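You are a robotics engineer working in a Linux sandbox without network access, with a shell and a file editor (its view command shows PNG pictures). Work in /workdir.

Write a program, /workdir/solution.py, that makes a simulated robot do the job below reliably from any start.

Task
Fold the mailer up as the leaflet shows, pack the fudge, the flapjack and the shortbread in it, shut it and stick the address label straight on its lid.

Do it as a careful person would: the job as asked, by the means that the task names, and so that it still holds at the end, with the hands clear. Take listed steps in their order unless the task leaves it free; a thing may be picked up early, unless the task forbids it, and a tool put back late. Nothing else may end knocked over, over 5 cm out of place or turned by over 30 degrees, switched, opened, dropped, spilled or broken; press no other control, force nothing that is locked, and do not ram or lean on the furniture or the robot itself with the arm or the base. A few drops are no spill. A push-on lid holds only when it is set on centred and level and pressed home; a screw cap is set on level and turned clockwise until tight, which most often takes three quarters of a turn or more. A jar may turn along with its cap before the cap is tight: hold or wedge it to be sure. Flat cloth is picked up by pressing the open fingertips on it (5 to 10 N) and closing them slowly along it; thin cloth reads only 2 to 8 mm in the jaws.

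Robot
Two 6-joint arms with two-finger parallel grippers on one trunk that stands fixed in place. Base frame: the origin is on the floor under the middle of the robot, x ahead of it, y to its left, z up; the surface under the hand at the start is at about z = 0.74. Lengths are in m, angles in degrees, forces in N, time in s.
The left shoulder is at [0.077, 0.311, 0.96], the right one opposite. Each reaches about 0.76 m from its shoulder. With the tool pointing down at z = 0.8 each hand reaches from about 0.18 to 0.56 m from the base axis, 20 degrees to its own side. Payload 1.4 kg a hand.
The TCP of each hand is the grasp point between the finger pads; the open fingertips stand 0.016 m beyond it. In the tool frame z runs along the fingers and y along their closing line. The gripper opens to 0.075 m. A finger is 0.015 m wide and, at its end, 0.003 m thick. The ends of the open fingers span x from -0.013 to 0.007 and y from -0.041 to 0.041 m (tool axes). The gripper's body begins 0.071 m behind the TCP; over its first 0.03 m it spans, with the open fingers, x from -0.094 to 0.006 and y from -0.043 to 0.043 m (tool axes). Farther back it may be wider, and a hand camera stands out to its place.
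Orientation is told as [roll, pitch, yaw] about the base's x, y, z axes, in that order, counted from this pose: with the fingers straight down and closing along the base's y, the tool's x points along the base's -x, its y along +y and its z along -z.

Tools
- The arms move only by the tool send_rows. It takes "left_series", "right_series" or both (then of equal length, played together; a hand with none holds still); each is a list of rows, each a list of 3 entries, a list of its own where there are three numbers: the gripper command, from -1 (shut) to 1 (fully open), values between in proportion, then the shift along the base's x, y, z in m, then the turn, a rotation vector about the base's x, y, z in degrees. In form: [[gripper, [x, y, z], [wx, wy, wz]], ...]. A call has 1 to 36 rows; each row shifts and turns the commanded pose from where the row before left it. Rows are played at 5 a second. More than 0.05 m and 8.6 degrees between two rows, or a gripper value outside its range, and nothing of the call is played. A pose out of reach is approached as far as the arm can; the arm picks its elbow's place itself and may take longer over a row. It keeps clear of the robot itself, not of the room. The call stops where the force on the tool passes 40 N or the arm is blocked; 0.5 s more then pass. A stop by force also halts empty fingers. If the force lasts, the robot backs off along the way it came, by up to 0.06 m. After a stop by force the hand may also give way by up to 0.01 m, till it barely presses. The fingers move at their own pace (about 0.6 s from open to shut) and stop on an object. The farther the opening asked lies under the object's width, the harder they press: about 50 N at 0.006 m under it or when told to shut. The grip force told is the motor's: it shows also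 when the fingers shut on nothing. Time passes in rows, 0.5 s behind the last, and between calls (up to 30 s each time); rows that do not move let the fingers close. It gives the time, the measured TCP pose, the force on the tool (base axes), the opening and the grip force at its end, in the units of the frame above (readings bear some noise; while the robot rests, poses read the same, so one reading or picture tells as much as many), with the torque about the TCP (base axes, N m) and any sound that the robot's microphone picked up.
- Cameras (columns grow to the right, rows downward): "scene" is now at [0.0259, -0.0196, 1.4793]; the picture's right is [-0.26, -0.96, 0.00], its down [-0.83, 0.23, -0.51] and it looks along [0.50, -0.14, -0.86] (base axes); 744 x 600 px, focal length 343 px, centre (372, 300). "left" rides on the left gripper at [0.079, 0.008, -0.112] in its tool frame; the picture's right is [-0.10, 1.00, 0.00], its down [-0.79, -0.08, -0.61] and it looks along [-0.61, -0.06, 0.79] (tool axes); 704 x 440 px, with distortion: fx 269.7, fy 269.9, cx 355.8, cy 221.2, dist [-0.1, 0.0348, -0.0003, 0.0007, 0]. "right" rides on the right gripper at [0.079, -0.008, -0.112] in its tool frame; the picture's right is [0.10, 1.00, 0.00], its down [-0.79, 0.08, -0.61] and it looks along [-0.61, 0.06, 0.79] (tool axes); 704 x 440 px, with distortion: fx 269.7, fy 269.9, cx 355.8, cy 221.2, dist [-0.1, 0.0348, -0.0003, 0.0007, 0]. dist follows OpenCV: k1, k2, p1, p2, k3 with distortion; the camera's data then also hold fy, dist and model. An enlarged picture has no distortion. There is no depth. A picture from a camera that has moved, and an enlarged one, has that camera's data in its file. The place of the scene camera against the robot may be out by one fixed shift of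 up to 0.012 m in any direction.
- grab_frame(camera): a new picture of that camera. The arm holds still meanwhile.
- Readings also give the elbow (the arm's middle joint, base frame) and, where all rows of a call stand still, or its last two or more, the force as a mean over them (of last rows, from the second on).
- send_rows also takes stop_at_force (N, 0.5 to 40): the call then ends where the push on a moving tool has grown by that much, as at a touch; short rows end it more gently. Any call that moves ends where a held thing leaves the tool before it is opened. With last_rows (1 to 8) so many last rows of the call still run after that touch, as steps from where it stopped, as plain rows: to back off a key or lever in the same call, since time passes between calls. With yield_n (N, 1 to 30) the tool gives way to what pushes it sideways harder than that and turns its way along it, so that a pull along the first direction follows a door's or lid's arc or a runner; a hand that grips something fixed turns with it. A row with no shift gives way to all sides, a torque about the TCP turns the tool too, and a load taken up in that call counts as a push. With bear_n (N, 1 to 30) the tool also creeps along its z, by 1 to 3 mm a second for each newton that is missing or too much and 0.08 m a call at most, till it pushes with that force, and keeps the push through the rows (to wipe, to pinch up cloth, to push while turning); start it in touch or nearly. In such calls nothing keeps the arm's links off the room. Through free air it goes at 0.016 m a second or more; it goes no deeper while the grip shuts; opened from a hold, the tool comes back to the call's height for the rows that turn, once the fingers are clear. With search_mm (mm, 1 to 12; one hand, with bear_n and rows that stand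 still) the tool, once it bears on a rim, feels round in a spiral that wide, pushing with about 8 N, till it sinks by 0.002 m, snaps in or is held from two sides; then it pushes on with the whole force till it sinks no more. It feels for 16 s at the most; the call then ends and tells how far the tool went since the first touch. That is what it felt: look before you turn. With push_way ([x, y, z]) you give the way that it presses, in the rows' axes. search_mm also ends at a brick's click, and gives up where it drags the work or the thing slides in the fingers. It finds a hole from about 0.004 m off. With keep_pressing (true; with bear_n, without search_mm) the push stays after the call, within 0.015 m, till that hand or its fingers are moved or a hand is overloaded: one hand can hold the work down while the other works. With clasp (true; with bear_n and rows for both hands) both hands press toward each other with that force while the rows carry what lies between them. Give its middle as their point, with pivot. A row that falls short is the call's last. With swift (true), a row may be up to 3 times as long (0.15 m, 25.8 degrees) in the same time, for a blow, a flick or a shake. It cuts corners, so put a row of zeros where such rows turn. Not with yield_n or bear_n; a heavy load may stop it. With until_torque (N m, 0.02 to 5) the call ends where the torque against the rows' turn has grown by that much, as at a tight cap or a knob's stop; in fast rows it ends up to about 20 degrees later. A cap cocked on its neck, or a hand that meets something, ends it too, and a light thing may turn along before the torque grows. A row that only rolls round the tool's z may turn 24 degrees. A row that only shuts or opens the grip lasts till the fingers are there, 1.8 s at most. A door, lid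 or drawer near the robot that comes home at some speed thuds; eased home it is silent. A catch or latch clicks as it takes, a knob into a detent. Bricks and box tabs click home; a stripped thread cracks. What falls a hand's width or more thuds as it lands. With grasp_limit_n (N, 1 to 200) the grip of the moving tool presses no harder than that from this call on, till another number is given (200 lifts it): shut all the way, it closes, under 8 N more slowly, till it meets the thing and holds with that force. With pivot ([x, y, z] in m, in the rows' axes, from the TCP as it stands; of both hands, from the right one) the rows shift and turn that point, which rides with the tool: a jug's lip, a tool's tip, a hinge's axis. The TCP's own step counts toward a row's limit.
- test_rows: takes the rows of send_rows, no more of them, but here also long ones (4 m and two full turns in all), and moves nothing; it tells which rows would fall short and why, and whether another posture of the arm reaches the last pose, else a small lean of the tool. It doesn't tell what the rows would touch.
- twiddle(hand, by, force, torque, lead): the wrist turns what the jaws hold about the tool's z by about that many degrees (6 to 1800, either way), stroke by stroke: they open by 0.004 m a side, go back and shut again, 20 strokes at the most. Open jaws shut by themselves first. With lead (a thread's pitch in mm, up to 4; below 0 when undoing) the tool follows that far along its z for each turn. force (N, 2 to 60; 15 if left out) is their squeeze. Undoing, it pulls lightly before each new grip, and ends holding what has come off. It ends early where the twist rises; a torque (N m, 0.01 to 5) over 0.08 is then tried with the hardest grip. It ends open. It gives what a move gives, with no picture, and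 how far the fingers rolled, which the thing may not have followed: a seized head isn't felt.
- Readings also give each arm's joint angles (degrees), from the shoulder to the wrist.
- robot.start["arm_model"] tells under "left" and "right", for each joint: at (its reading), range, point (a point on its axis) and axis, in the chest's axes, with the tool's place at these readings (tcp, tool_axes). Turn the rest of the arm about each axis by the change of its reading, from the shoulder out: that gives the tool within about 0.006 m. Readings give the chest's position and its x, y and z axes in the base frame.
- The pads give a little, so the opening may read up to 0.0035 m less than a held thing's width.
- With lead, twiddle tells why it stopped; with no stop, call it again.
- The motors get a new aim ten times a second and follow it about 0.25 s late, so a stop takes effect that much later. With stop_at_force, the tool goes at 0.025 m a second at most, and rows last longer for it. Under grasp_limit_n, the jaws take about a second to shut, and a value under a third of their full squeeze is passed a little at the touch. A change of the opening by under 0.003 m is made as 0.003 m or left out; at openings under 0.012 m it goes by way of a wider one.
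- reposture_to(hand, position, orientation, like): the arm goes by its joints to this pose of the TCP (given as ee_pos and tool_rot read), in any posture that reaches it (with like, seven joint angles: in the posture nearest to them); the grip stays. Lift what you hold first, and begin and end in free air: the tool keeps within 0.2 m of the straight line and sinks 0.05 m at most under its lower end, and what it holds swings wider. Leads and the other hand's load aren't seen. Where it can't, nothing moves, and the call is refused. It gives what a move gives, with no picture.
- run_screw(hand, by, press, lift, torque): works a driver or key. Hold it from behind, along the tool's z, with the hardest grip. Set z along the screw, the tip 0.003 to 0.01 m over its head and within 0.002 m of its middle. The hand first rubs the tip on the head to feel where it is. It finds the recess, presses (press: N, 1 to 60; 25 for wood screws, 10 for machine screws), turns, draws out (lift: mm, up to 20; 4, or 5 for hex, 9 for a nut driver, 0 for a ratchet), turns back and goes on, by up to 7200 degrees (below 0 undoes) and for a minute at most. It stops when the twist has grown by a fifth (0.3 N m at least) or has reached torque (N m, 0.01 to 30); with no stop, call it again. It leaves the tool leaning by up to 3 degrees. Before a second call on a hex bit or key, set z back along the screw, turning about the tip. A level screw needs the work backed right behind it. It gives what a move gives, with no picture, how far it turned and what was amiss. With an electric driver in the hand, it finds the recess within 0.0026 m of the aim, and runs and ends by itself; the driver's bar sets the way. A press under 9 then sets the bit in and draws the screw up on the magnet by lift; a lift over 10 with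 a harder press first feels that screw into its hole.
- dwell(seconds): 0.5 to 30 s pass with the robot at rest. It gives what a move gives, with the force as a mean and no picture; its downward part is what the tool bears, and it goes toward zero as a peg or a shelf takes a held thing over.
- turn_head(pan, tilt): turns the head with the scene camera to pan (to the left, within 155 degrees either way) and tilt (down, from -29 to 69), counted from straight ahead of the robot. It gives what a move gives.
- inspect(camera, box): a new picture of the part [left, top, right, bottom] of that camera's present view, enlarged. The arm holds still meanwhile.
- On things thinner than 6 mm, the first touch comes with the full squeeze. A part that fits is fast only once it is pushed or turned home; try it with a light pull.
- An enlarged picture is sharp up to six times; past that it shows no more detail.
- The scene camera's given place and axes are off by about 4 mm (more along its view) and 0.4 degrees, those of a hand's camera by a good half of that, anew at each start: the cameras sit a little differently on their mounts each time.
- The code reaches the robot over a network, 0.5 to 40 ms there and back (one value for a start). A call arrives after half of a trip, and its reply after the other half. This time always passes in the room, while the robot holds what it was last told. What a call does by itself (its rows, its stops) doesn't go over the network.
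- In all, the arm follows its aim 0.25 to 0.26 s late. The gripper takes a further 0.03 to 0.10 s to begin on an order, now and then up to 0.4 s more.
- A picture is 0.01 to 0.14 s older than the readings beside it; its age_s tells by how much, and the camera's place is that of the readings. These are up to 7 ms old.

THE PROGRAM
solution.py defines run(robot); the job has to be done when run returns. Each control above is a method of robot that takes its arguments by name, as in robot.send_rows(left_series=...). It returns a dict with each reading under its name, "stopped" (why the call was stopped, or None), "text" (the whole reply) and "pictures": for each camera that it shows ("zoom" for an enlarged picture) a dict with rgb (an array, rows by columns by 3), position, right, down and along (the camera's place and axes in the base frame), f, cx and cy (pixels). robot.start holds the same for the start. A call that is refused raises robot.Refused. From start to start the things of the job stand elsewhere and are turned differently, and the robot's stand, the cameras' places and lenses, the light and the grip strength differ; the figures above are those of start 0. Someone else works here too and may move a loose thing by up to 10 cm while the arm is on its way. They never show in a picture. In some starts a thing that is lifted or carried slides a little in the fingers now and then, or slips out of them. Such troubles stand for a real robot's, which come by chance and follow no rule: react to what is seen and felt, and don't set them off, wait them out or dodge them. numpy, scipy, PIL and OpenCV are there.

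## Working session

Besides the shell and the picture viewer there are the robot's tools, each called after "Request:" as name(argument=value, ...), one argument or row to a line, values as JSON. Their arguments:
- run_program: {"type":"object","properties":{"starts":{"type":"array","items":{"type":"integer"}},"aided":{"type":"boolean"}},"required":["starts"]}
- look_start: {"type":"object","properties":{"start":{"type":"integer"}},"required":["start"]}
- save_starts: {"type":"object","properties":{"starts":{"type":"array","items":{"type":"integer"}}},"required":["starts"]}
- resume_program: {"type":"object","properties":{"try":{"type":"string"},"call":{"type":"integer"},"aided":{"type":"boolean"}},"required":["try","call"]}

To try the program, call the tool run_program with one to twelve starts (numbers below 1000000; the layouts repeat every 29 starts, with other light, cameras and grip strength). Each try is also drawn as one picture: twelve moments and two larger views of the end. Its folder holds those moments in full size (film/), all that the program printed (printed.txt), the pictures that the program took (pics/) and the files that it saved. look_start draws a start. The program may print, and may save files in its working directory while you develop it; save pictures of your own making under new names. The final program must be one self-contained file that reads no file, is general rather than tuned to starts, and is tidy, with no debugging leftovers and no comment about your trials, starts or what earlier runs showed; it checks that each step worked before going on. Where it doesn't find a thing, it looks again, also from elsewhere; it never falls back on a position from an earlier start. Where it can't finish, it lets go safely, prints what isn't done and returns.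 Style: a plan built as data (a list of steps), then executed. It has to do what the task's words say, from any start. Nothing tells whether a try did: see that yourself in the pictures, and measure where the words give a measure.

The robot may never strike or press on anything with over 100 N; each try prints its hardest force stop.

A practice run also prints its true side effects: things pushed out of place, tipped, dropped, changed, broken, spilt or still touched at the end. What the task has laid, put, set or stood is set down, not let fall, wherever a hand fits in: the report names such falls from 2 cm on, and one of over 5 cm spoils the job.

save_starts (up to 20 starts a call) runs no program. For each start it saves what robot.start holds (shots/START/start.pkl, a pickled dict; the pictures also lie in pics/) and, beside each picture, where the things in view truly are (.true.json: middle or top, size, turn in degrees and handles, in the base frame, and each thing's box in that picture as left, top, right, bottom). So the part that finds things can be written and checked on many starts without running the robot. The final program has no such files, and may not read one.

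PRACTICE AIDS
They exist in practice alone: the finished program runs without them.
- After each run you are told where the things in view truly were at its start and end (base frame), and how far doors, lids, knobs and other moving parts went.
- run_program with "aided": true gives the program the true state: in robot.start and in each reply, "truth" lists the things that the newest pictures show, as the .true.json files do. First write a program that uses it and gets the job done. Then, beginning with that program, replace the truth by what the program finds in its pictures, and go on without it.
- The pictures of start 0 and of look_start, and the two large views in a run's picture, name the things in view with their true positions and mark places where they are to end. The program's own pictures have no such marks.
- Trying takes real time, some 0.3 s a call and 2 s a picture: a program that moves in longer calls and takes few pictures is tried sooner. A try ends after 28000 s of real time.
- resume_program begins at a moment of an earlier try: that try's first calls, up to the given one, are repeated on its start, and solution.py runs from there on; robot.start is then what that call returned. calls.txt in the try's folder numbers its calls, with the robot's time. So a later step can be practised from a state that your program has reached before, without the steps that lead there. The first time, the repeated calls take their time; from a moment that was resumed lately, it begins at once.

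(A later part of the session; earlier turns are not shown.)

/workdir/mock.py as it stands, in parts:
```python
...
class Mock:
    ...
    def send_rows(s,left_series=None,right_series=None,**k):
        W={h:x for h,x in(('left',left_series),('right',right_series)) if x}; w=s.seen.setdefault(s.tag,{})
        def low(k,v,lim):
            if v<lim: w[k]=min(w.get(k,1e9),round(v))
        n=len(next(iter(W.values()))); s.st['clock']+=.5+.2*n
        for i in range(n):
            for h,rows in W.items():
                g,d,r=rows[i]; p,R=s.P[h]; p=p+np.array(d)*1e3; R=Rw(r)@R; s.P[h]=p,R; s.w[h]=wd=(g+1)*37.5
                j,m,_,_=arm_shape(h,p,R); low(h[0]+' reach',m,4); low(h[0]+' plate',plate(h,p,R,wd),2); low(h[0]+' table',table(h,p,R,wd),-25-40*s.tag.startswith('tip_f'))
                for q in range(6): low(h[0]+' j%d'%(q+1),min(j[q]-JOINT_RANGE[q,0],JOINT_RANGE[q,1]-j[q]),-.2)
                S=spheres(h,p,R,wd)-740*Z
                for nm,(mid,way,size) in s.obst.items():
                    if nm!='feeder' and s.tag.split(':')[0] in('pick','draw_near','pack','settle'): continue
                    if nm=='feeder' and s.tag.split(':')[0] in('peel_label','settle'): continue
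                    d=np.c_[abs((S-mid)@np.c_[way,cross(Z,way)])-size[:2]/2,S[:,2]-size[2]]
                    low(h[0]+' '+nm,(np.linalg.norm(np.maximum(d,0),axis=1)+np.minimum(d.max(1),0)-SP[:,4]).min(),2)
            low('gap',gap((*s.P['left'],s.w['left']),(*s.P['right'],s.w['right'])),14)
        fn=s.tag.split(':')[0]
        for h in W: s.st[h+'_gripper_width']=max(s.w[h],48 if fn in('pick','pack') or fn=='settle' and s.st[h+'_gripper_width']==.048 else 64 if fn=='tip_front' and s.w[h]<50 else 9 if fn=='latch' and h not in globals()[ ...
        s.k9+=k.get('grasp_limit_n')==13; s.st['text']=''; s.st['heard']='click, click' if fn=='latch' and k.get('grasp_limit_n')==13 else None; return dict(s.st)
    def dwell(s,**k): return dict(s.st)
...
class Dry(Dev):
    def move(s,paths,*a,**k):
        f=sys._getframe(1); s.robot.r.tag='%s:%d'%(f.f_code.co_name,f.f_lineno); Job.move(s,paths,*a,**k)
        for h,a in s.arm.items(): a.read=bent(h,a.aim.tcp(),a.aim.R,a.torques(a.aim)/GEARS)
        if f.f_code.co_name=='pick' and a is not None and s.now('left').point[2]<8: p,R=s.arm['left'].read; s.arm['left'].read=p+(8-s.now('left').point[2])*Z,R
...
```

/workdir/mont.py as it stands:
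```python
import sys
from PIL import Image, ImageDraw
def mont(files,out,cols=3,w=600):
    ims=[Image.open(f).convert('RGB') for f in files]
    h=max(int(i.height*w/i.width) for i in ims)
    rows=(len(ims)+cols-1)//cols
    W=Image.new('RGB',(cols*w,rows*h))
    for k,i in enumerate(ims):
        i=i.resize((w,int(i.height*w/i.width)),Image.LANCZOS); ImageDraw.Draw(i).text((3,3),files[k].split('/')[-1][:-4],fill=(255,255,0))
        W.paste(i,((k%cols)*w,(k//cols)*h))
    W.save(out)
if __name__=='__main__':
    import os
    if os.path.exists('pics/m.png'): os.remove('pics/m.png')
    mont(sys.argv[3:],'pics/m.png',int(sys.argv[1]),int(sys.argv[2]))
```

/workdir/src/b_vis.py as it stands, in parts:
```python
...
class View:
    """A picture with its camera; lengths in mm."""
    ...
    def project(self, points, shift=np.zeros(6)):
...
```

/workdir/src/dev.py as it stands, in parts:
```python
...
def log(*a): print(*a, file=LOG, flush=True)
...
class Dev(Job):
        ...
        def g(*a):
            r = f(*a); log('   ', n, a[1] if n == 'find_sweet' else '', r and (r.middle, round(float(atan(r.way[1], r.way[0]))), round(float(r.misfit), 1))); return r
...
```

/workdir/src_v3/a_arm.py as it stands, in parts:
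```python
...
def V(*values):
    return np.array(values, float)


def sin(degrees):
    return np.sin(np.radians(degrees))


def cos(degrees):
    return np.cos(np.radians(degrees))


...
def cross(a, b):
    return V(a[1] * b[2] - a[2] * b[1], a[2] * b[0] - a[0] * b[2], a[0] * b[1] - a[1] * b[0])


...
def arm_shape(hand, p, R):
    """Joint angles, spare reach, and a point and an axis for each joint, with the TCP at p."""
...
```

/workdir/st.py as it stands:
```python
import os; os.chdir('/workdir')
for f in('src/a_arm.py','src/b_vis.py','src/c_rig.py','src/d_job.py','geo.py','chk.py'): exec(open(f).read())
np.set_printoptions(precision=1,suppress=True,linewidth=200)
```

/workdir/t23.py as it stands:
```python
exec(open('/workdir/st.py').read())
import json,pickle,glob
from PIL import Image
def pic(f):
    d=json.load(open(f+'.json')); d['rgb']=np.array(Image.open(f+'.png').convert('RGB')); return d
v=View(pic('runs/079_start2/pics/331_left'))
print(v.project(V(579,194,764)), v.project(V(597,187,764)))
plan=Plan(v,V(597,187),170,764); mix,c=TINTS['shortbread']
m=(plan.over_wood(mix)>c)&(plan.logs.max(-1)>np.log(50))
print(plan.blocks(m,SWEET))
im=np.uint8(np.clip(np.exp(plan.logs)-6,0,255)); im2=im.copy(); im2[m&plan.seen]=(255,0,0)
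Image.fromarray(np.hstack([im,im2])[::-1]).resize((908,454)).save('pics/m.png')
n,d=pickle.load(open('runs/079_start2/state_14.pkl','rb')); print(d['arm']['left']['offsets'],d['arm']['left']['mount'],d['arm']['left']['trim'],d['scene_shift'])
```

View /workdir/pics/m.png

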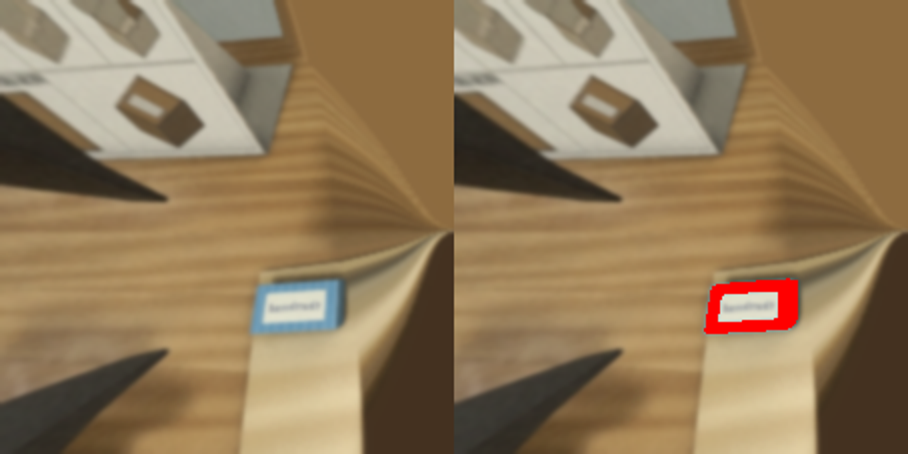

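```bash
cd /workdir; grep -E '^(258|288|290|291|292|293|296|300|302|303) ' runs/079_start2/log.txt | cut -c1-130; python3 mont.py 2 560 runs/079_start2/film/*5[4-9]*.png 2>/dev/null; ls runs/079_start2/film; for k in 300 331 343 355; do cat runs/079_start2/pics/${k}_left.json | cut -c1-150; echo; done
```

```text
258 502s pick:1267 l [ 0.  -0.9  3.6][-0.2  0.2  0.2] F[ -1 -10   0] w72.0/0 stops so far: 1 M(360 -54 0|-89 t0) fud(34 7 10|1 t0)
288 545s pick:1267 l [-1.1 -6.3 -8.9][-1.   0.4  0.2] F[ 0 10 -2] w72.0/0 stops so far: 1 M(354 -73 0|-88 t0) fud(51 8 10|4 t0) fl
290 546s withdraw:722 l [ 0.1  0.4 -6.5][-0.1  0.   0.1] F[ 1 13 -1] w75.0/0 stops so far: 1 M(354 -73 0|-88 t0) fud(51 8 10|4 t0)
291 548s withdraw:722 l [1.8 3.6 1.6][ 4.4 -0.4 -0.1] F[ 0 -1  0] w75.0/0 stops so far: 1 M(354 -73 0|-88 t0) fud(51 8 10|4 t0) fl
292 549s withdraw:722 l [1.3 5.4 8.3][13.3 -1.  -0.2] F[0 1 0] w75.0/0 stops so far: 1 M(354 -73 0|-88 t0) fud(51 8 10|4 t0) fla(-
293 552s park:707 l [ 1.3 12.1  5.3][ 2.4  1.  -1.2] F[ 0  1 -1] w0.0/38 stops so far: 1 M(354 -73 0|-88 t0) fud(51 8 10|4 t0) fla
296 554s stand_aside:711 l [-0.6  5.1  8.7][ 1.3  1.7 -0.9] F[ 2 -2 -4] w0.0/38 stops so far: 1 M(354 -73 0|-88 t0) fud(51 8 10|4 
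300 559s pick:1267 l [-1.9  1.2  0.2][ 1.6 -0.3  0. ] F[ -1 -11   0] w72.0/0 stops so far: 1 M(354 -73 0|-88 t0) fud(51 8 10|4 t0)
302 560s withdraw:722 l [ 2.3 10.9 20.6][ 3.7 -0.4 -0.1] F[0 4 3] w75.0/0 stops so far: 1 M(354 -73 0|-88 t0) fud(51 8 10|4 t0) fl
303 562s withdraw:722 l [1.2 2.6 3. ][ 4.5 -0.2 -0.1] F[ 1  1 -1] w75.0/0 stops so far: 1 M(354 -73 0|-88 t0) fud(51 8 10|4 t0) fl
00_0s.png
01_24s.png
02_32s.png
03_68s.png
04_103s.png
05_154s.png
06_199s.png
07_289s.png
08_401s.png
09_498s.png
10_541s.png
11_580s.png
{"position": [0.5203, 0.3372, 0.8977], "right": [0.9799, -0.194, -0.0461], "down": [-0.0383, -0.4099, 0.9113], "along": [-0.1956, -0.8912, -0.4091], "

{"position": [0.5892, 0.3263, 0.8844], "right": [0.9898, -0.1419, 0.0098], "down": [-0.0682, -0.4126, 0.9083], "along": [-0.1248, -0.8998, -0.4181], "

{"position": [0.5947, 0.3276, 0.8927], "right": [0.9866, -0.1529, 0.0563], "down": [-0.114, -0.4007, 0.909], "along": [-0.1164, -0.9033, -0.4128], "f"

{"position": [0.5916, 0.3253, 0.8949], "right": [0.987, -0.1538, 0.0461], "down": [-0.1056, -0.4054, 0.908], "along": [-0.1209, -0.9011, -0.4165], "f"
```

View /workdir/runs/079_start2/pics/331_left.png

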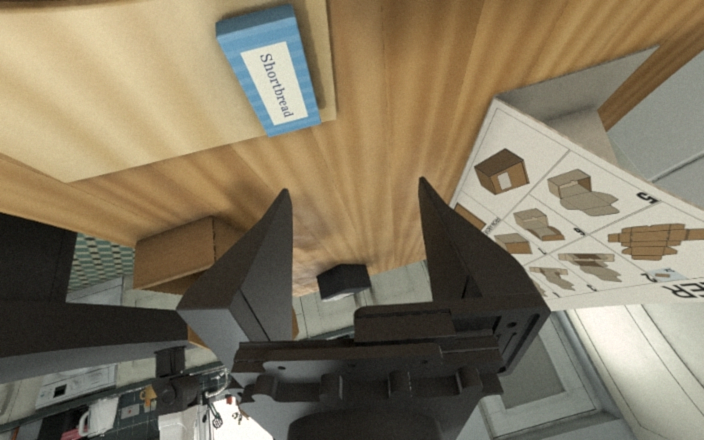

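View /workdir/runs/079_start2/pics/300_left.png

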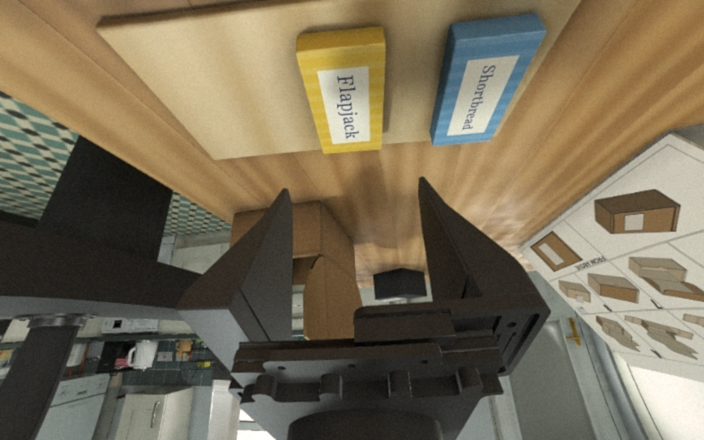

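```bash
cd /workdir; cat >> t23.py <<'EOF'
from scipy.optimize import least_squares
def corners(c,yaw,a,b,z):   # a along yaw, b across
    w=V(cos(yaw),sin(yaw),0); n=cross(Z,w); return lambda i,j: V(*c,z)+i*a/2*w+j*b/2*n
sho=corners((579,194),-95,90,48,764); fla=corners((493,206),-98,90,48,764); brd=corners((493,206),-98,120,260,748)
for f,pts in (('331',[(sho(1,-1),(269,136)),(sho(1,1),(320,123)),(sho(-1,-1),(218,34)),(sho(-1,1),(295,16)),(brd(1,-1),(68,182)),(brd(1,1),(337,119))]),
              ('300',[(fla(1,-1),(323,152)),(fla(1,1),(381,149)),(fla(-1,-1),(297,50)),(fla(-1,1),(385,41)),(brd(1,-1),(213,159)),(sho(1,-1),(433,145)),(sho(1,1),(490,141)),(brd(-1,-1),(100,25))])):
    v=View(pic(f'runs/079_start2/pics/{f}_left')); P=np.array([p for p,_ in pts]); U=np.array([u for _,u in pts],float)
    r=least_squares(lambda s:(v.project(P,s)-U).ravel(),np.zeros(6)); print(f,r.x,r.fun.round())
    Rt=np.array([[-.1,1,0],[-.79,-.08,-.61],[-.61,-.06,.79]]); R=v.R.T@Rt; u,_,w=np.linalg.svd(R); R=u@w; p=v.eye-R@V(79,8,-112)
    print(' read',p,arm_shape('left',p,R)[:2]); v.move(r.x); R=v.R.T@Rt; u,_,w=np.linalg.svd(R); R=u@w; p=v.eye-R@V(79,8,-112); print(' true',p,arm_shape('left',p,R)[:2])
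EOF
python3 t23.py | tail -6
```

```text
331 [ 20.   -1.5  61.6  -1.7 -14.4  -0.5] [-1.  0.  1. -1. -0.  1.  0. -1.  0. -0. -1.  1.]
 read [572.3 205.2 822. ] (array([  6.4,  74.3,  22.2,  84. ,  62.4, -86.3]), np.float64(1.373557735574309))
 true [606.8 202.  884.7] (array([  6.3,  59.9,  37.7,  68.8,  62.2, -87. ]), np.float64(11.154885546412629))
300 [-2.   0.1  8.2 -1.4 -5.  -0.2] [ 1.  1.  1. -1. -1. -1.  1.  0.  2. -0. -2.  1. -1. -0. -1.  0.]
 read [493.5 217.3 836.5] (array([  5.9,  48.4,  68.8,  68.4,  62.2, -90.3]), np.float64(58.335105174283))
 true [496.3 216.  845.5] (array([  5.7,  43.3,  75.6,  61.8,  61.4, -90.8]), np.float64(73.27729232965123))
```

```bash
cd /workdir; cat > e.py <<'EOF'
def main(g):
    r=g.robot.start
    for k in range(2):
        log({k:v for k,v in r.items() if k.startswith('left')})
        g.robot.grab_frame(camera='left'); g.robot.grab_frame(camera='scene'); r=g.robot.dwell(seconds=2)
    log(r['text'])
    for k in range(4):
        r=g.robot.send_rows(left_series=[[1,[-.01,0,0],[0,0,0]],[1,[0,0,0],[0,0,0]]]); log({k:v for k,v in r.items() if k.startswith('left')}); g.robot.grab_frame(camera='left')
EOF
./mk 079_start2 14
```

```text
resume 079_start2 283
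```

Request:
resume_program(
  try="079_start2",
  call=288,
  aided=true,
)

```text
start 2: the program ran to its end; ended at 554 s after 14 calls; force stops 0; side effects: none; picture: runs/080_start2/film.png
truly, at the start (base frame, m): mailer middle [0.441, -0.147, 0.741], turned -88.0 degrees; fudge middle [0.406, 0.218, 0.756], turned -101.0 degrees; mailer inside top [0.445, -0.147, 0.743], turned -88.0 degrees; flapjack middle [0.493, 0.206, 0.756], turned -98.0 degrees; shortbread middle [0.579, 0.194, 0.756], turned -95.0 degrees; address label middle [0.461, -0.51, 0.815], turned -57.0 degrees; mailer front wall middle [0.346, -0.15, 0.741], turned to 0.0 degrees (shut 90.0, open 0.0); mailer right front ear middle [0.351, -0.273, 0.741], turned to -0.0 degrees (shut 90.0, open 0.0); mailer right outer wall middle [0.446, -0.28, 0.741], turned to 0.0 degrees (shut 90.0, open 0.0); mailer right wall top middle [0.447, -0.318, 0.741], turned to 0.0 degrees (shut 90.0, open 0.0); mailer left front ear middle [0.342, -0.028, 0.741], turned to -0.0 degrees (shut 90.0, open 0.0); mailer right inner wall middle [0.449, -0.355, 0.741], turned to 0.0 degrees (shut 90.0, open 0.0); orange t-shirt middle [0.42, 0.411, 0.751], its own corners (two of the hem, then the upper outer ends) [[0.54, 0.435, 0.753], [0.538, 0.37, 0.749], [0.452, 0.341, 0.749], [0.453, 0.484, 0.751]], the middle of its top edge [0.546, 0.414, 0.748], 27% lying open; mailer back wall middle [0.537, -0.144, 0.741], turned to -0.0 degrees (shut 90.0, open 0.0); mailer right back ear middle [0.54, -0.266, 0.741], turned to 0.0 degrees (shut 90.0, open 0.0); mailer left outer wall middle [0.437, -0.014, 0.741], turned to 0.0 degrees (shut 90.0, open 0.0)
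truly, at the end (base frame, m): mailer middle [0.354, -0.073, 0.741], turned -88.0 degrees; fudge middle [0.364, -0.124, 0.751], turned 6.0 degrees; mailer inside top [0.358, -0.073, 0.743], turned -88.0 degrees; flapjack middle [0.358, -0.017, 0.751], turned -2.0 degrees; shortbread middle [0.579, 0.194, 0.756], turned -95.0 degrees; address label middle [0.461, -0.51, 0.815], turned -57.0 degrees; home bakes board middle [0.493, 0.206, 0.744], turned -98.0 degrees; mailer left lid wing middle [0.413, 0.042, 0.871], turned to 1.4 degrees (shut 90.0, open 0.0); orange t-shirt middle [0.42, 0.411, 0.751], its own corners (two of the hem, then the upper outer ends) [[0.54, 0.435, 0.753], [0.538, 0.37, 0.749], [0.452, 0.341, 0.749], [0.453, 0.484, 0.751]], the middle of its top edge [0.546, 0.414, 0.748], 27% lying open; mailer left outer wall middle [0.351, 0.026, 0.776], turned to 89.6 degrees (shut 90.0, open 0.0); mailer right lid wing middle [0.42, -0.184, 0.871], turned to 0.2 degrees (shut 90.0, open 0.0); mailer left wall top middle [0.351, 0.022, 0.811], turned to 88.6 degrees (shut 90.0, open 0.0); mailer left inner wall middle [0.351, 0.019, 0.777], turned to 90.8 degrees (shut 90.0, open 0.0); mailer right wall top middle [0.357, -0.168, 0.811], turned to 88.3 degrees (shut 90.0, open 0.0); mailer right outer wall middle [0.357, -0.171, 0.776], turned to 89.6 degrees (shut 90.0, open 0.0); mailer right inner wall middle [0.357, -0.164, 0.777], turned to 91.1 degrees (shut 90.0, open 0.0)
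truly, parts that move: mailer front wall turns from 90 (shut) to 0 (open) degrees: 0 at the start, -37.4 to 91.8 on the way, 90.5 at the end; mailer right front ear turns from 90 (shut) to 0 (open) degrees: -0 at the start, -0 to 146.6 on the way, 89.6 at the end; mailer right outer wall turns from 90 (shut) to 0 (open) degrees: 0 at the start, -2.4 to 90.3 on the way, 89.6 at the end; mailer right wall top turns from 90 (shut) to 0 (open) degrees: 0 at the start, -0.1 to 99.3 on the way, 88.3 at the end; mailer left front ear turns from 90 (shut) to 0 (open) degrees: -0 at the start, -0 to 139 on the way, 89.6 at the end; mailer right inner wall turns from 90 (shut) to 0 (open) degrees: 0 at the start, -0.2 to 106.4 on the way, 91.1 at the end; mailer back wall turns from 90 (shut) to 0 (open) degrees: -0 at the start, -0.8 to 152.5 on the way, 89.5 at the end; mailer right back ear turns from 90 (shut) to 0 (open) degrees: 0 at the start, -24.5 to 143.2 on the way, 89.5 at the end
```

```bash
cd /workdir; cut -c1-420 runs/080_start2/log.txt | grep -v -E '^(right|chest|head)'; python3 mont.py 3 420 runs/080_start2/pics/*left.png
```

```text
{'left_ee_pos': [0.5726, 0.2044, 0.8232], 'left_tool_rot': [-2.2, -27.5, -92.2], 'left_force': [8.9, -1.3, 0.6], 'left_ft_torque': [0.04, 0.14, -0.01], 'left_gripper_width': 0.072, 'left_grasp_force': 0.0, 'left_joint angles': [6.4, 74.2, 0.0, 22.1, 84.1, 62.4, -86.5], 'left_elbow': [0.332, 0.2701, 1.032], "left joints allow a turn about the tool's z of": [30.0, 0.0]}
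{'left_ee_pos': [0.5791, 0.2034, 0.8315], 'left_tool_rot': [0.1, -27.7, -93.3], 'left_force': [7.3, -0.1, 0.5], 'left_mean force': [10.36, -0.41, -0.82], 'left_ft_torque': [0.03, 0.06, 0.02], 'left_gripper_width': 0.072, 'left_grasp_force': 0.1, 'left_joint angles': [6.4, 73.1, 0.0, 22.4, 82.8, 62.4, -86.5], 'left_elbow': [0.3311, 0.2699, 1.0371]}
clock: 550.2
left_ee_pos: [0.5776, 0.2039, 0.8296]
left_tool_rot: [-0.4, -27.6, -93.0]
left_force: [6.7, 1.2, 0.8]
left_mean force: [7.01, -0.48, 0.44]
left_ft_torque: [0.03, 0.12, -0.04]
left_gripper_width: 0.072
left_grasp_force: 0.1
left_joint angles: [6.4, 73.1, 0.0, 22.8, 82.8, 62.4, -86.5]
left_elbow: [0.3311, 0.2699, 1.0371]
stops so far: 1
{'left_ee_pos': [0.5753, 0.2037, 0.84], 'left_tool_rot': [2.6, -27.8, -94.4], 'left_force': [-1.2, -0.9, -1.4], 'left_ft_torque': [-0.04, -0.13, -0.06], 'left_gripper_width': 0.075, 'left_grasp_force': 0.0, 'left_joint angles': [6.4, 63.7, 0.0, 39.0, 73.3, 62.4, -86.4], 'left_elbow': [0.315, 0.271, 1.077], "left joints allow a turn about the tool's z of": [30.0, -10.0]}
{'left_ee_pos': [0.5658, 0.2036, 0.8391], 'left_tool_rot': [2.7, -27.8, -94.5], 'left_force': [-18.3, 2.1, -0.9], 'left_ft_torque': [-0.02, -0.16, -0.07], 'left_gripper_width': 0.075, 'left_grasp_force': 0.1, 'left_joint angles': [6.5, 59.3, 0.0, 47.7, 68.9, 62.4, -86.3], 'left_elbow': [0.3049, 0.2721, 1.0951], "left joints allow a turn about the tool's z of": [30.0, -30.0]}
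{'left_ee_pos': [0.5431, 0.2051, 0.8201], 'left_tool_rot': [-1.5, -27.6, -92.6], 'left_force': [-9.2, 0.4, -2.8], 'left_ft_torque': [-0.05, -0.14, -0.01], 'left_gripper_width': 0.075, 'left_grasp_force': 0.0, 'left_joint angles': [6.7, 57.5, 0.0, 55.3, 66.7, 62.4, -86.2], 'left_elbow': [0.301, 0.2718, 1.1021], "left joints allow a turn about the tool's z of": [30.0, -50.0]}
{'left_ee_pos': [0.5304, 0.2064, 0.823], 'left_tool_rot': [-1.9, -27.6, -92.4], 'left_force': [-7.8, 0.6, -1.9], 'left_ft_torque': [-0.03, -0.05, -0.04], 'left_gripper_width': 0.075, 'left_grasp_force': 0.1, 'left_joint angles': [6.7, 53.9, 0.0, 61.4, 64.5, 62.4, -86.1], 'left_elbow': [0.292, 0.2729, 1.115], "left joints allow a turn about the tool's z of": [30.0, -210.0]}
```

View /workdir/pics/m.png

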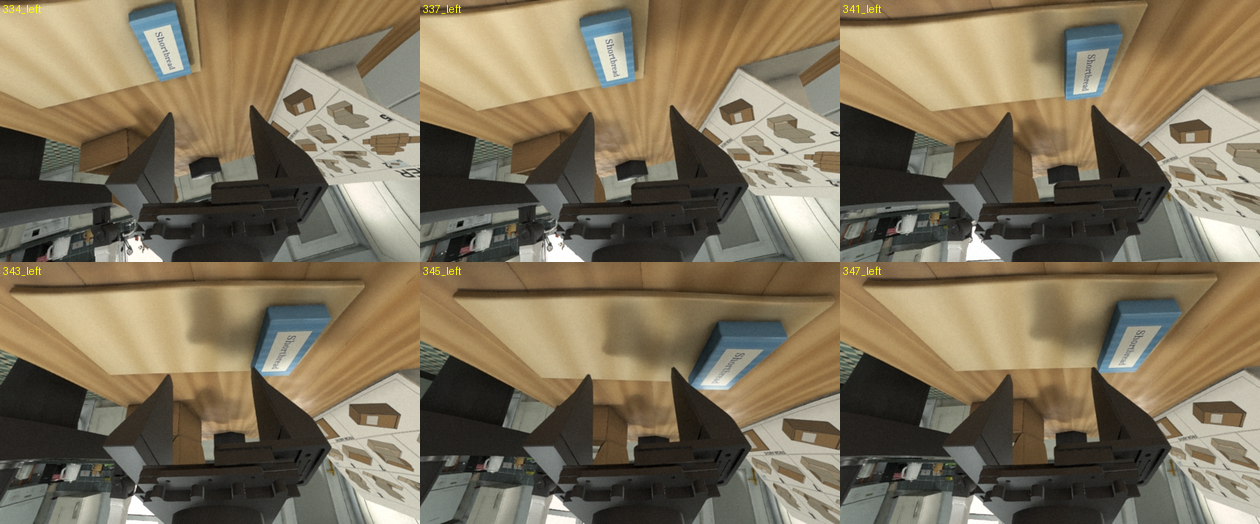

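```bash
cd /workdir; for s in 2 4 5 6; do echo "# $s"; ./lk 079_start$s '.' | sed -n '4,200p' | awk '/saved 02|GAVE/{print; exit} {print}' | grep -E ':94[1235]|==|!!|grip_front:9|check_card|STOP' | sed -E 's/stops so far[^M]*//; s/tip_front/t/; s/\[ +/[/g; s/  +/ /g' | cut -c1-135; done
```

```text
# 2
== saved 00 at call 29 26s M(441 -147 0|-88) 
38 34s t:941 r [2.2 -1.6 -0.7][-1.4 0.7 -1.5] F[2 3 23] w74.5/0 M(441 -147 0|-88) 
39 36s t:942 r [1.4 -4.6 -1 ][-1.8 0.7 -1.6] F[2 -2 22] w63.8/12 M(438 -146 1|-88) 
40 39s t:945 r [3.6 -7.1 -1.1][-1.3 -1.7 -0.8] F[0 -4 19] w63.6/11 M(438 -146 0|-88) front=15
41 42s t:945 r [3.9 -7.5 -1 ][-1.4 -1.6 -0.7] F[0 -4 18] w63.6/11 M(438 -146 0|-88) front=20
42 45s t:945 r [3.8 -6.4 -5.7][6.2 2.4 1 ] F[0 -1 16] w44.1/0 M(437 -146 1|-87) front=3
47 52s t:941 r [2.9 0.6 1 ][-1.2 0.5 -1.8] F[3 2 20] w74.1/0 M(437 -146 1|-87) front=4
48 54s t:942 r [2 -6.3 -0.3][-2.2 0.8 -2 ] F[3 -1 22] w61.5/9 M(434 -146 1|-87) front=2
49 57s t:945 r [4.1 -10.1 -0.1][-2.2 -1.9 -1.1] F[0 -2 17] w61.1/14 M(434 -145 1|-87) front=18
50 60s t:945 r [4.5 -10.1 0.4][-2.2 -2 -0.9] F[0 -4 18] w61.1/14 M(434 -145 0|-87) front=23
51 63s t:945 r [5.2 -11.9 4.1][4.2 0.5 -0.8] F[-1 -3 16] w60.9/12 M(434 -145 0|-87) front=47
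56 70s t:941 r [0.6 -1.5 -1.2][-0.1 -0.3 -0.4] F[3 -1 20] w75.0/0 M(434 -146 1|-87) front=18
57 71s t:942 r [0.8 -1.5 -1.4][-0.1 -0.3 -0.5] F[1 -1 18] w64.3/13 M(432 -146 1|-86) front=18
58 74s t:945 r [0.6 -5.4 0.3][4.8 0.9 0.9] F[-2 -1 16] w60.9/9 M(432 -146 0|-86) front=66
63 81s t:941 r [1.6 -1.5 -1.1][-0.4 -0.3 -0.6] F[1 -4 20] w74.5/0 M(431 -146 1|-86) front=27
64 84s t:942 r [1.1 1.1 -1.2][0.5 -0.7 -0.1] F[3 -3 18] w49.3/4 M(429 -146 1|-87) front=41
65 STOP stopped in row 4 (right hand): the held thing left the tool; the comma
66 88s t:945 r [3.3 -2.7 -1 ][6 1.9 0.8] F[-1 0 17] w43.5/0 M(430 -145 0|-87) 
== saved 01 at call 69 92s M(429 -146 1|-86) front=46
71 94s grip_front:996 r [5.3 -3.2 -1 ][-0.2 -0.9 -0.3] F[0 -1 3] w72.0/0 M(429 -146 1|-86) front=46
72 98s grip_front:997 r [2 -2.3 1 ][-0.2 -0.5 0.1] F[0 -2 4] w2.9/10 M(428 -145 0|-88) 
73 100s check_card:687 r [1.8 1.7 -0.8][0.5 -0.4 0.3] F[0 1 2] w2.1/50 M(431 -144 1|-87) 
== saved 02 at call 75 103s M(360 -111 0|-89) 
# 4
== saved 00 at call 29 26s M(440 -2 0|-61) 
39 36s t:941 l [2 -1.2 1.4][-2.2 -0.5 0.6] F[0 4 20] w74.6/0 M(440 -2 0|-61) 
40 37s t:942 l [2.3 -6.8 1.3][-1.9 -0.5 0.1] F[-5 -1 20] w62.8/7 M(438 -3 1|-61) 
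41 41s t:945 l [1.1 -7.3 1.7][-0 0.3 0.1] F[-2 -3 19] w60.8/16 M(438 -3 0|-61) front=15
42 44s t:945 l [0.7 -6.8 1.9][0.4 0.9 -0.1] F[-2 -2 18] w60.7/16 M(438 -3 0|-61) front=19
43 46s t:945 l [-1.6 -5.6 4.1][0.3 1.1 -0.8] F[0 -2 18] w60.7/16 M(438 -3 0|-61) front=51
49 54s t:941 l [-1.2 -1 0.8][-0.6 -0.3 0.1] F[0 0 19] w74.9/0 M(438 -3 1|-61) front=20
50 56s t:942 l [-1.3 -2.6 0.8][-0.6 -0.3 0.3] F[0 0 19] w63.1/16 M(436 -4 1|-61) front=20
51 59s t:945 l [-4.8 -2 1.7][0.4 1 -1.1] F[-1 -3 17] w58.8/9 M(436 -4 0|-61) front=73
56 66s t:941 l [0.6 -1.4 1 ][-0.6 -0.3 -0.2] F[1 1 19] w74.5/0 M(436 -4 1|-61) front=35
57 69s t:942 l [0.2 -0.7 1.3][0.2 -0.3 -0.2] F[0 -1 19] w46.7/5 M(432 -6 0|-60) front=43
58 STOP stopped in row 1 (left hand): the force on the tool passed its limit a
58 69s t:945 l [0 0 0][0 0 0] F[-5 -1 2] w43.6/1 M(434 -6 1|-60) front=46
!! step 1 raise the front wall [('raise_front', 960), ('t', 945), ('move', 1653), ('move', 638)] Trouble('the arm was stopped: stopped 
== saved 01 at call 70 84s M(435 -5 0|-60) front=36
72 90s grip_front:996 r [0.5 -0.4 1.9][0.2 -0.3 -0.3] F[1 2 1] w52.8/0 M(435 -5 0|-60) front=36
73 93s grip_front:997 r [0.3 -2.8 1.1][-0.5 -0 -0.2] F[0 -2 0] M(438 -4 1|-60) front=27
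!! step 2 draw the mailer near [('draw_in', 979), ('grip_front', 1001), ('check_card', 689)] Trouble('the front wall is not firmly in t
89 113s t:941 l [0.6 -1.2 1.3][-0.4 -0.3 -0.1] F[0 0 19] w75.0/0 M(406 -32 1|-68) front=27
90 115s t:942 l [0 -4.1 1.4][-0.4 -0 -0 ] F[0 0 21] w59.7/12 M(401 -34 1|-68) front=27
91 STOP stopped in row 10 (left hand): the held thing left the tool; the comma
92 119s t:945 l [-4.1 0.2 -4.9][1.5 0.7 -1.4] F[1 -2 18] w43.1/0 M(399 -34 0|-68) front=97
97 130s grip_front:996 r [3.1 0.4 0.8][-0.1 -0.2 -0.3] F[-1 -2 1] w68.2/0 M(400 -34 1|-68) front=49
98 134s grip_front:997 r [0.1 3.6 5.5][1 0.1 -0.1] F[0 -3 2] w2.1/58 M(402 -32 0|-68) 
== saved 02 at call 100 137s M(372 -48 3|-90 t2) back=2
# 5
== saved 00 at call 29 27s M(383 -176 0|-106) 
37 34s t:941 r [3.4 0.1 0.7][-1.3 0.4 -1.4] F[4 4 23] w74.1/0 M(383 -176 0|-106) 
38 36s t:942 r [1.5 -3.5 0.7][-1.4 0.5 -1 ] F[2 -1 23] w64.5/10 M(380 -174 1|-106) 
39 40s t:945 r [2 -0.2 -1.8][0.2 -0.7 -0.6] F[0 -2 17] w45.2/0 M(378 -174 1|-106) 
45 STOP stopped in row 4 (right hand): the force on the tool passed its limit 
45 46s t:941 r [0 0 0][0 0 0] F[1 0 0] w74.9/0 M(378 -174 1|-106) 
!! step 1 raise the front wall [('raise_front', 960), ('t', 941), ('move', 1653), ('move', 638)] Trouble('the arm was stopped: stopped 
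59 62s t:941 r [3.9 -0.2 0.6][-1.3 -0 -0.4] F[2 6 22] w74.4/0 M(378 -174 1|-106) 
60 63s t:942 r [2.7 -4.4 0.2][-1.6 -0.2 -0.3] F[3 -1 22] w62.9/11 M(375 -172 1|-105) 
61 67s t:945 r [3 -7.7 0.9][-1.2 -1 -0.3] F[-2 -4 19] w62.9/10 M(375 -172 0|-105) front=16
62 70s t:945 r [3.2 -7.5 1.4][-1.1 -1 -0.2] F[-1 -3 18] w62.9/9 M(375 -172 0|-105) front=21
63 72s t:945 r [2.5 -5.3 -2.4][-1 -0.2 0.9] F[-2 1 14] w45.2/0 M(374 -172 1|-105) front=3
68 79s t:941 r [2 0.7 2.7][-0.8 0.2 -0.5] F[3 4 24] w73.8/0 M(374 -172 1|-105) front=5
69 81s t:942 r [0.8 -7.1 0.5][-2.3 0.4 -0.5] F[1 -1 26] w60.3/9 M(369 -171 1|-106 t1) front=2
70 84s t:945 r [1.4 -10.9 2.1][-1.8 -0.8 -0.6] F[0 -4 22] w60.1/9 M(369 -171 1|-106) front=18
71 87s t:945 r [1.1 -11.1 2.5][-1.7 -1 -0.4] F[-1 -4 19] w60.1/9 M(369 -171 0|-106) front=22
72 90s t:945 r [0.6 -9.5 8.3][-2.5 -0.7 -0.3] F[-2 -2 16] w59.8/15 M(369 -171 0|-106) front=54
77 97s t:941 r [2.2 -0 0.4][0.2 -0 -0.3] F[0 0 21] w74.4/0 M(370 -171 1|-106) front=20
78 99s t:942 r [2.6 -1.9 0.6][0.3 -0.5 -0.3] F[2 -2 22] w62.7/14 M(367 -170 1|-105) front=19
79 102s t:945 r [1.2 -3.5 3.9][-0.2 0.2 0.4] F[-3 -1 15] w60.3/9 M(367 -170 0|-105) front=72
86 111s t:941 r [1.9 0.1 -0.1][-0 -0.6 0 ] F[0 1 18] w74.9/0 M(367 -170 1|-105) front=34
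87 113s t:942 r [2.2 0.1 0.3][0.6 -0.9 -0.4] F[0 -2 16] w52.0/3 M(364 -169 1|-105) front=39
88 116s t:945 r [1.3 -2.3 0.4][-0.2 0.4 1.7] F[0 -5 15] w43.4/0 M(363 -169 0|-106) front=98
== saved 01 at call 91 120s M(363 -169 1|-106) front=49
93 123s grip_front:996 r [1.6 -1.5 2.8][0.1 -0.4 -0.4] F[0 0 2] w68.9/0 M(363 -169 1|-106) front=49
94 126s grip_front:997 r [-2.7 1 4.2][0.8 0.6 0.2] F[-2 -3 4] w2.1/54 M(366 -166 0|-106) 
== saved 02 at call 96 129s M(361 -138 2|-93 t1) 
# 6
== saved 00 at call 29 27s M(367 -17 0|-59) 
37 35s t:941 l [0.3 -2.9 3 ][-2.5 -0.5 0.9] F[0 3 20] w74.5/0 M(367 -17 1|-59) 
38 37s t:942 l [0.8 -9.3 3 ][-2.2 -0.6 0.4] F[5 1 20] w61.4/10 M(365 -19 1|-59) 
39 40s t:945 l [0.7 -9.9 3.6][0.1 -0.3 0.4] F[0 -3 20] w59.6/10 M(365 -19 0|-59) front=14
40 43s t:945 l [0.4 -9.1 4.1][0.1 -0.2 0.3] F[-2 -4 20] w59.4/10 M(365 -19 0|-59) front=19
41 46s t:945 l [-0.8 -7 6.6][0 0.6 -0.2] F[-1 -3 19] w59.4/10 M(365 -19 0|-59) front=51
48 54s t:941 l [1.2 -2.6 2.7][-0.9 -0.2 -0.1] F[-2 1 18] w74.7/0 M(365 -19 1|-59) front=19
49 56s t:942 l [1 -4 2.7][-0.6 -0.3 0 ] F[2 0 18] w64.3/10 M(363 -20 1|-59) front=19
50 60s t:945 l [1.7 -2 2.7][1.4 -1 -0.9] F[0 -2 17] w59.8/10 M(363 -20 0|-59) front=71
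56 68s t:941 l [0.7 -2.2 2.7][-0.9 0.1 -0.2] F[1 0 18] w74.9/0 M(363 -20 1|-59) front=34
57 70s t:942 l [0.5 -3.8 2.5][-0.1 -0.2 -0.6] F[-7 0 18] w51.3/6 M(359 -23 1|-60) front=39
58 STOP stopped in row 3 (left hand): the held thing left the tool; the comman
59 74s t:945 l [0.2 -3.3 -0.3][0.7 -0.6 -1.7] F[8 4 18] w43.0/0 M(358 -24 0|-59) front=98
== saved 01 at call 62 78s M(358 -24 1|-59) front=50
64 86s grip_front:996 r [2.7 1.4 0.9][0.2 -0.3 -0.5] F[-1 0 2] w71.1/0 M(358 -24 1|-59) front=50
65 90s grip_front:997 r [0.6 -0.1 4.6][0.3 0.3 0 ] F[-1 -4 3] w2.5/18 M(361 -23 1|-59) 
66 96s check_card:687 r [0.7 3.6 4 ][0.8 0.1 0 ] F[2 0 2] w2.7/14 M(365 -21 0|-59) 
!! step 2 draw the mailer near [('draw_in', 979), ('grip_front', 1001), ('check_card', 689)] Trouble('the front wall is not firmly in t
76 113s grip_front:996 r [2.4 1.8 8.7][0.6 -0.6 -0.2] F[0 -2 2] w68.8/0 M(370 -19 1|-59) front=49
77 116s grip_front:997 r [0.1 5.9 11.6][1.9 -0.4 0 ] F[1 -2 3] w2.2/55 M(375 -16 1|-60) 
== saved 02 at call 79 120s M(377 -21 5|-89 t3) front=85 back=3
```

```bash
cd /workdir; for s in 2 4 5 6; do echo "# $s"; ./lk 079_start$s '.' | awk '/saved 03/{f=1} /saved 04|GAVE/{print; exit} f{print}' | grep -v -E 'withdraw|park|release_front|fit|slide|:996' | sed -E 's/stops so far[^M]*//; s/\[ +/[/g; s/  +/ /g' | cut -c1-150; done
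```

```text
# 2
== saved 03 at call 87 139s M(360 -112 1|-89) back=64
89 146s set_back:1087 l [0.2 -0.5 1.1][0.1 -0.1 0.1] F[1 12 -2] w40.9/0 M(361 -113 0|-89) 
90 149s set_back:1089 l [-0.9 -0.1 2.8][-0.3 -0.2 -0.1] F[0 -1 1] w2.1/50 M(362 -113 1|-89) 
94 160s set_back:1094 l [4.7 5.4 4.5][0.4 -4.5 1.5] F[-6 -4 18] w2.1/50 M(356 -120 1|-95) bearL=-45 back=148 front=47
95 161s insist:680 l [5.1 5.6 4.4][1.2 -3.9 1 ] F[-6 -5 21] w2.1/50 M(355 -119 1|-96) bearL=-46 back=149 front=47
96 STOP stopped in row 2 (left hand): the arm was blocked; the commanded pose 
96 163s insist:680 l [0 0 0][0 0 0] F[0 0 -1] w2.1/50 M(359 -128 6|-98 t5) bearL=-44 back=147 front=47
!! step 4 crease the back wall [('set_back', 1095), ('insist', 680), ('move', 1653), ('move', 638)] Trouble('the arm was stopped: stopped in row 2 (le
110 206s grip_front:997 r [-0.9 -0.1 2.6][0.4 0.5 0 ] F[1 -3 3] w2.5/21 M(305 -99 1|-72) bearR=-11 back=81
111 214s check_card:687 r [-0.8 2.7 0.9][0.9 0.5 0.3] F[0 0 1] w2.5/18 M(307 -99 1|-72) bearR=-11 back=80
!! step 4 crease the back wall [('set_back', 1084), ('hold_front', 1018), ('grip_front', 1001), ('check_card', 689)] Trouble('the front wall is not fi
125 248s grip_front:997 r [-0 0.4 3 ][0.6 0.2 0.2] F[0 -4 3] w3.2/7 M(315 -96 0|-73) bearR=-11 back=77
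126 250s check_card:687 r [0.3 2.1 1.7][1 0.3 0.1] F[0 1 1] w2.1/50 M(315 -95 1|-72) bearR=-11 back=76
127 251s grip_front:1002 r [0.7 2.1 0.8][0.7 0.2 -0.2] F[-1 -3 2] w2.1/50 M(315 -95 2|-72 t1) bearR=-11 back=76
129 259s set_back:1087 l [-2.8 -4.3 0.9][-0.1 -0.2 -0.3] F[-2 -9 2] w39.9/0 M(364 -102 3|-89 t2) bearL=-17 bearR=-11
131 262s set_back:1089 l [0.8 1.2 2.6][-0 -0.6 -0.1] F[-1 0 2] w2.1/50 M(367 -103 3|-89 t2) front=85
135 273s set_back:1094 l [3.7 5.7 1.9][1 -4.1 1.3] F[-4 -2 18] w2.1/50 M(368 -107 0|-93) bearL=-47 back=151 front=51
136 wait 10 M(367 -108 1|-93) bearL=-48 back=152 front=51
137 289s set_back:1097 l [2.7 5.8 2.9][2.1 0.2 0.3] F[0 -1 1] w2.1/50 M(375 -109 11|-90 t4) outerL=2 topL=2 front=50
138 290s let_go:1028 l [2.8 5.7 2.9][2 0.3 0.3] F[0 -2 0] w30.0/0 M(375 -107 0|-89) bearL=-10 front=50
139 291s let_go:1029 l [2.3 2.4 -3.4][0.3 0.6 0.6] F[2 2 -4] w30.0/0 M(375 -107 0|-89) bearL=-10 
140 292s set_back:1099 l [0.2 3.8 -3.2][0.6 0.5 0.4] F[2 2 -3] w30.0/0 M(375 -107 0|-89) bearL=-10
== saved 04 at call 142 297s M(375 -107 0|-89) bearR=-24 
# 4
== saved 03 at call 112 172s M(375 -47 2|-91 t1) back=64
114 180s set_back:1087 l [-2.9 -0.1 -6.7][-0.7 -0.8 -1.4] F[0 -4 0] w41.0/0 M(378 -43 1|-91 t1) 
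118 185s set_back:1089 l [-0.2 1.8 7 ][0.4 -0.1 -0 ] F[0 -1 1] w2.0/58 M(378 -43 1|-91 t1) back=72
122 196s set_back:1094 l [-0.5 0.5 4.4][-0.4 -3.9 3.4] F[-4 -2 18] w2.1/59 M(380 -44 1|-91) bearL=-49 back=150 front=44
123 197s insist:680 l [0.4 -0.2 4 ][0.4 -3.1 3 ] F[-4 -4 20] w2.0/58 M(380 -44 1|-91) bearL=-50 back=151 front=44
124 198s insist:680 l [0.6 -0.3 3.5][1 -2.7 2.6] F[-3 -3 22] w2.0/58 M(379 -44 1|-92) bearL=-50 back=152 front=44
125 199s insist:680 l [0.4 -1.1 0.9][1.1 -2.2 2.1] F[-3 -5 22] w2.0/58 M(378 -44 1|-92) bearL=-50 back=152 front=44
126 wait 10 M(378 -43 1|-93) bearL=-50 back=153 front=44
127 215s set_back:1097 l [0.1 3.9 7 ][1.5 0.5 0.3] F[0 -2 1] w1.9/57 M(381 -47 9|-92 t4) bearL=2 outerL=2 topL=2 front=44
128 216s let_go:1028 l [0.6 4.1 7 ][1.1 -0.1 0.3] F[-1 -2 1] w29.9/0 M(381 -45 0|-91) bearL=-9 front=44
129 217s let_go:1029 l [0.2 -2.3 -1.5][0.1 -0.1 0.2] F[0 6 -4] w29.9/0 M(381 -45 0|-91) bearL=-9 front=44
130 218s set_back:1099 l [-0.3 -2.5 -3.2][-0.3 0.1 0.3] F[-1 4 -1] w29.9/0 M(381 -45 0|-91) bearL=-9 
== saved 04 at call 132 223s M(381 -45 0|-91) bearR=-25
# 5
== saved 03 at call 110 167s M(361 -131 2|-92 t2) back=65
112 174s set_back:1087 l [-1 0.2 0.2][-0 0 0.1] F[-2 -8 2] w41.1/0 M(363 -130 2|-92 t1) front=85
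113 176s set_back:1089 l [-1.6 0.7 4.3][0.1 -0.1 -0 ] F[-1 0 1] w2.1/54 M(363 -130 2|-92 t1) front=85 back=73
117 188s set_back:1094 l [4.2 4.3 3.3][0.1 -4.3 1.6] F[-4 -2 20] w2.1/54 M(360 -136 1|-96) bearL=-47 back=149 front=43
118 188s insist:680 l [4.9 4.1 3.1][0.8 -3.5 1.3] F[-4 -5 22] w2.1/54 M(360 -136 1|-96) bearL=-48 back=150 front=43
119 189s insist:680 l [5.5 3.6 3 ][1.2 -3.2 1.1] F[-5 -2 21] w2.1/54 M(360 -135 1|-97) bearL=-48 back=151 front=43
120 190s insist:680 l [5 2.9 1.2][1.4 -3 0.6] F[-4 -3 22] w2.1/54 M(359 -135 1|-97) bearL=-49 back=151 front=43
121 wait 10 M(358 -135 0|-98) bearL=-48 back=152 front=43
122 206s set_back:1097 l [1.9 3.5 5.1][2 -0.2 -0.2] F[-3 -7 4] w2.1/54 M(368 -138 17|-93 t7) outerL=2 topL=3 front=42
123 208s let_go:1028 l [0.3 2.3 2.9][1.1 -0.2 -0.1] F[-1 -1 1] w29.9/0 M(368 -135 0|-92) bearL=-10 front=42
124 208s let_go:1029 l [1 0.4 -5.1][-0.3 0.3 -0.1] F[1 0 -3] w29.9/0 M(367 -135 0|-92) bearL=-10 
125 210s set_back:1099 l [-1.4 0.9 -3.6][-0.3 0.3 -0.4] F[0 4 -3] w29.9/0 M(367 -135 0|-92) bearL=-10
== saved 04 at call 127 214s M(367 -135 0|-92) bearR=-23 
# 6
== saved 03 at call 91 155s M(385 -22 5|-89 t4) front=84 back=64
93 162s set_back:1087 l [0.1 -1.2 0.7][0.1 0.1 -0.2] F[0 -10 2] w40.0/0 M(387 -22 5|-90 t4) front=82
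94 164s set_back:1089 l [1 -0.6 1.8][-0 0 -0.1] F[0 0 1] w2.2/55 M(388 -23 5|-90 t4) front=82 back=74
98 176s set_back:1094 l [0.8 5.3 2 ][0.4 -3.6 3 ] F[-3 0 17] w2.3/55 M(389 -24 1|-90) bearL=-49 back=150 front=41
99 wait 10 M(386 -23 1|-93) bearL=-50 back=152 front=41
100 192s set_back:1097 l [0.8 1.8 1 ][1.2 0.7 -0.2] F[0 -2 1] w2.2/56 M(390 -27 11|-91 t5) outerL=2 topL=2 front=40
101 193s let_go:1028 l [0.9 1.7 1 ][1.2 0.7 -0.2] F[0 0 1] w30.2/0 M(390 -26 1|-90) bearL=-10 front=40
102 194s let_go:1029 l [0.6 -0.1 -5.7][-0.3 0.3 -0 ] F[1 -1 -2] w30.2/0 M(389 -25 0|-90) bearL=-10 
103 195s set_back:1099 l [0.3 -1.1 -4.3][-0.4 -0.2 0.2] F[2 -1 -4] w30.2/0 M(389 -25 0|-90) bearL=-10 
== saved 04 at call 105 200s M(389 -25 0|-90) 
```

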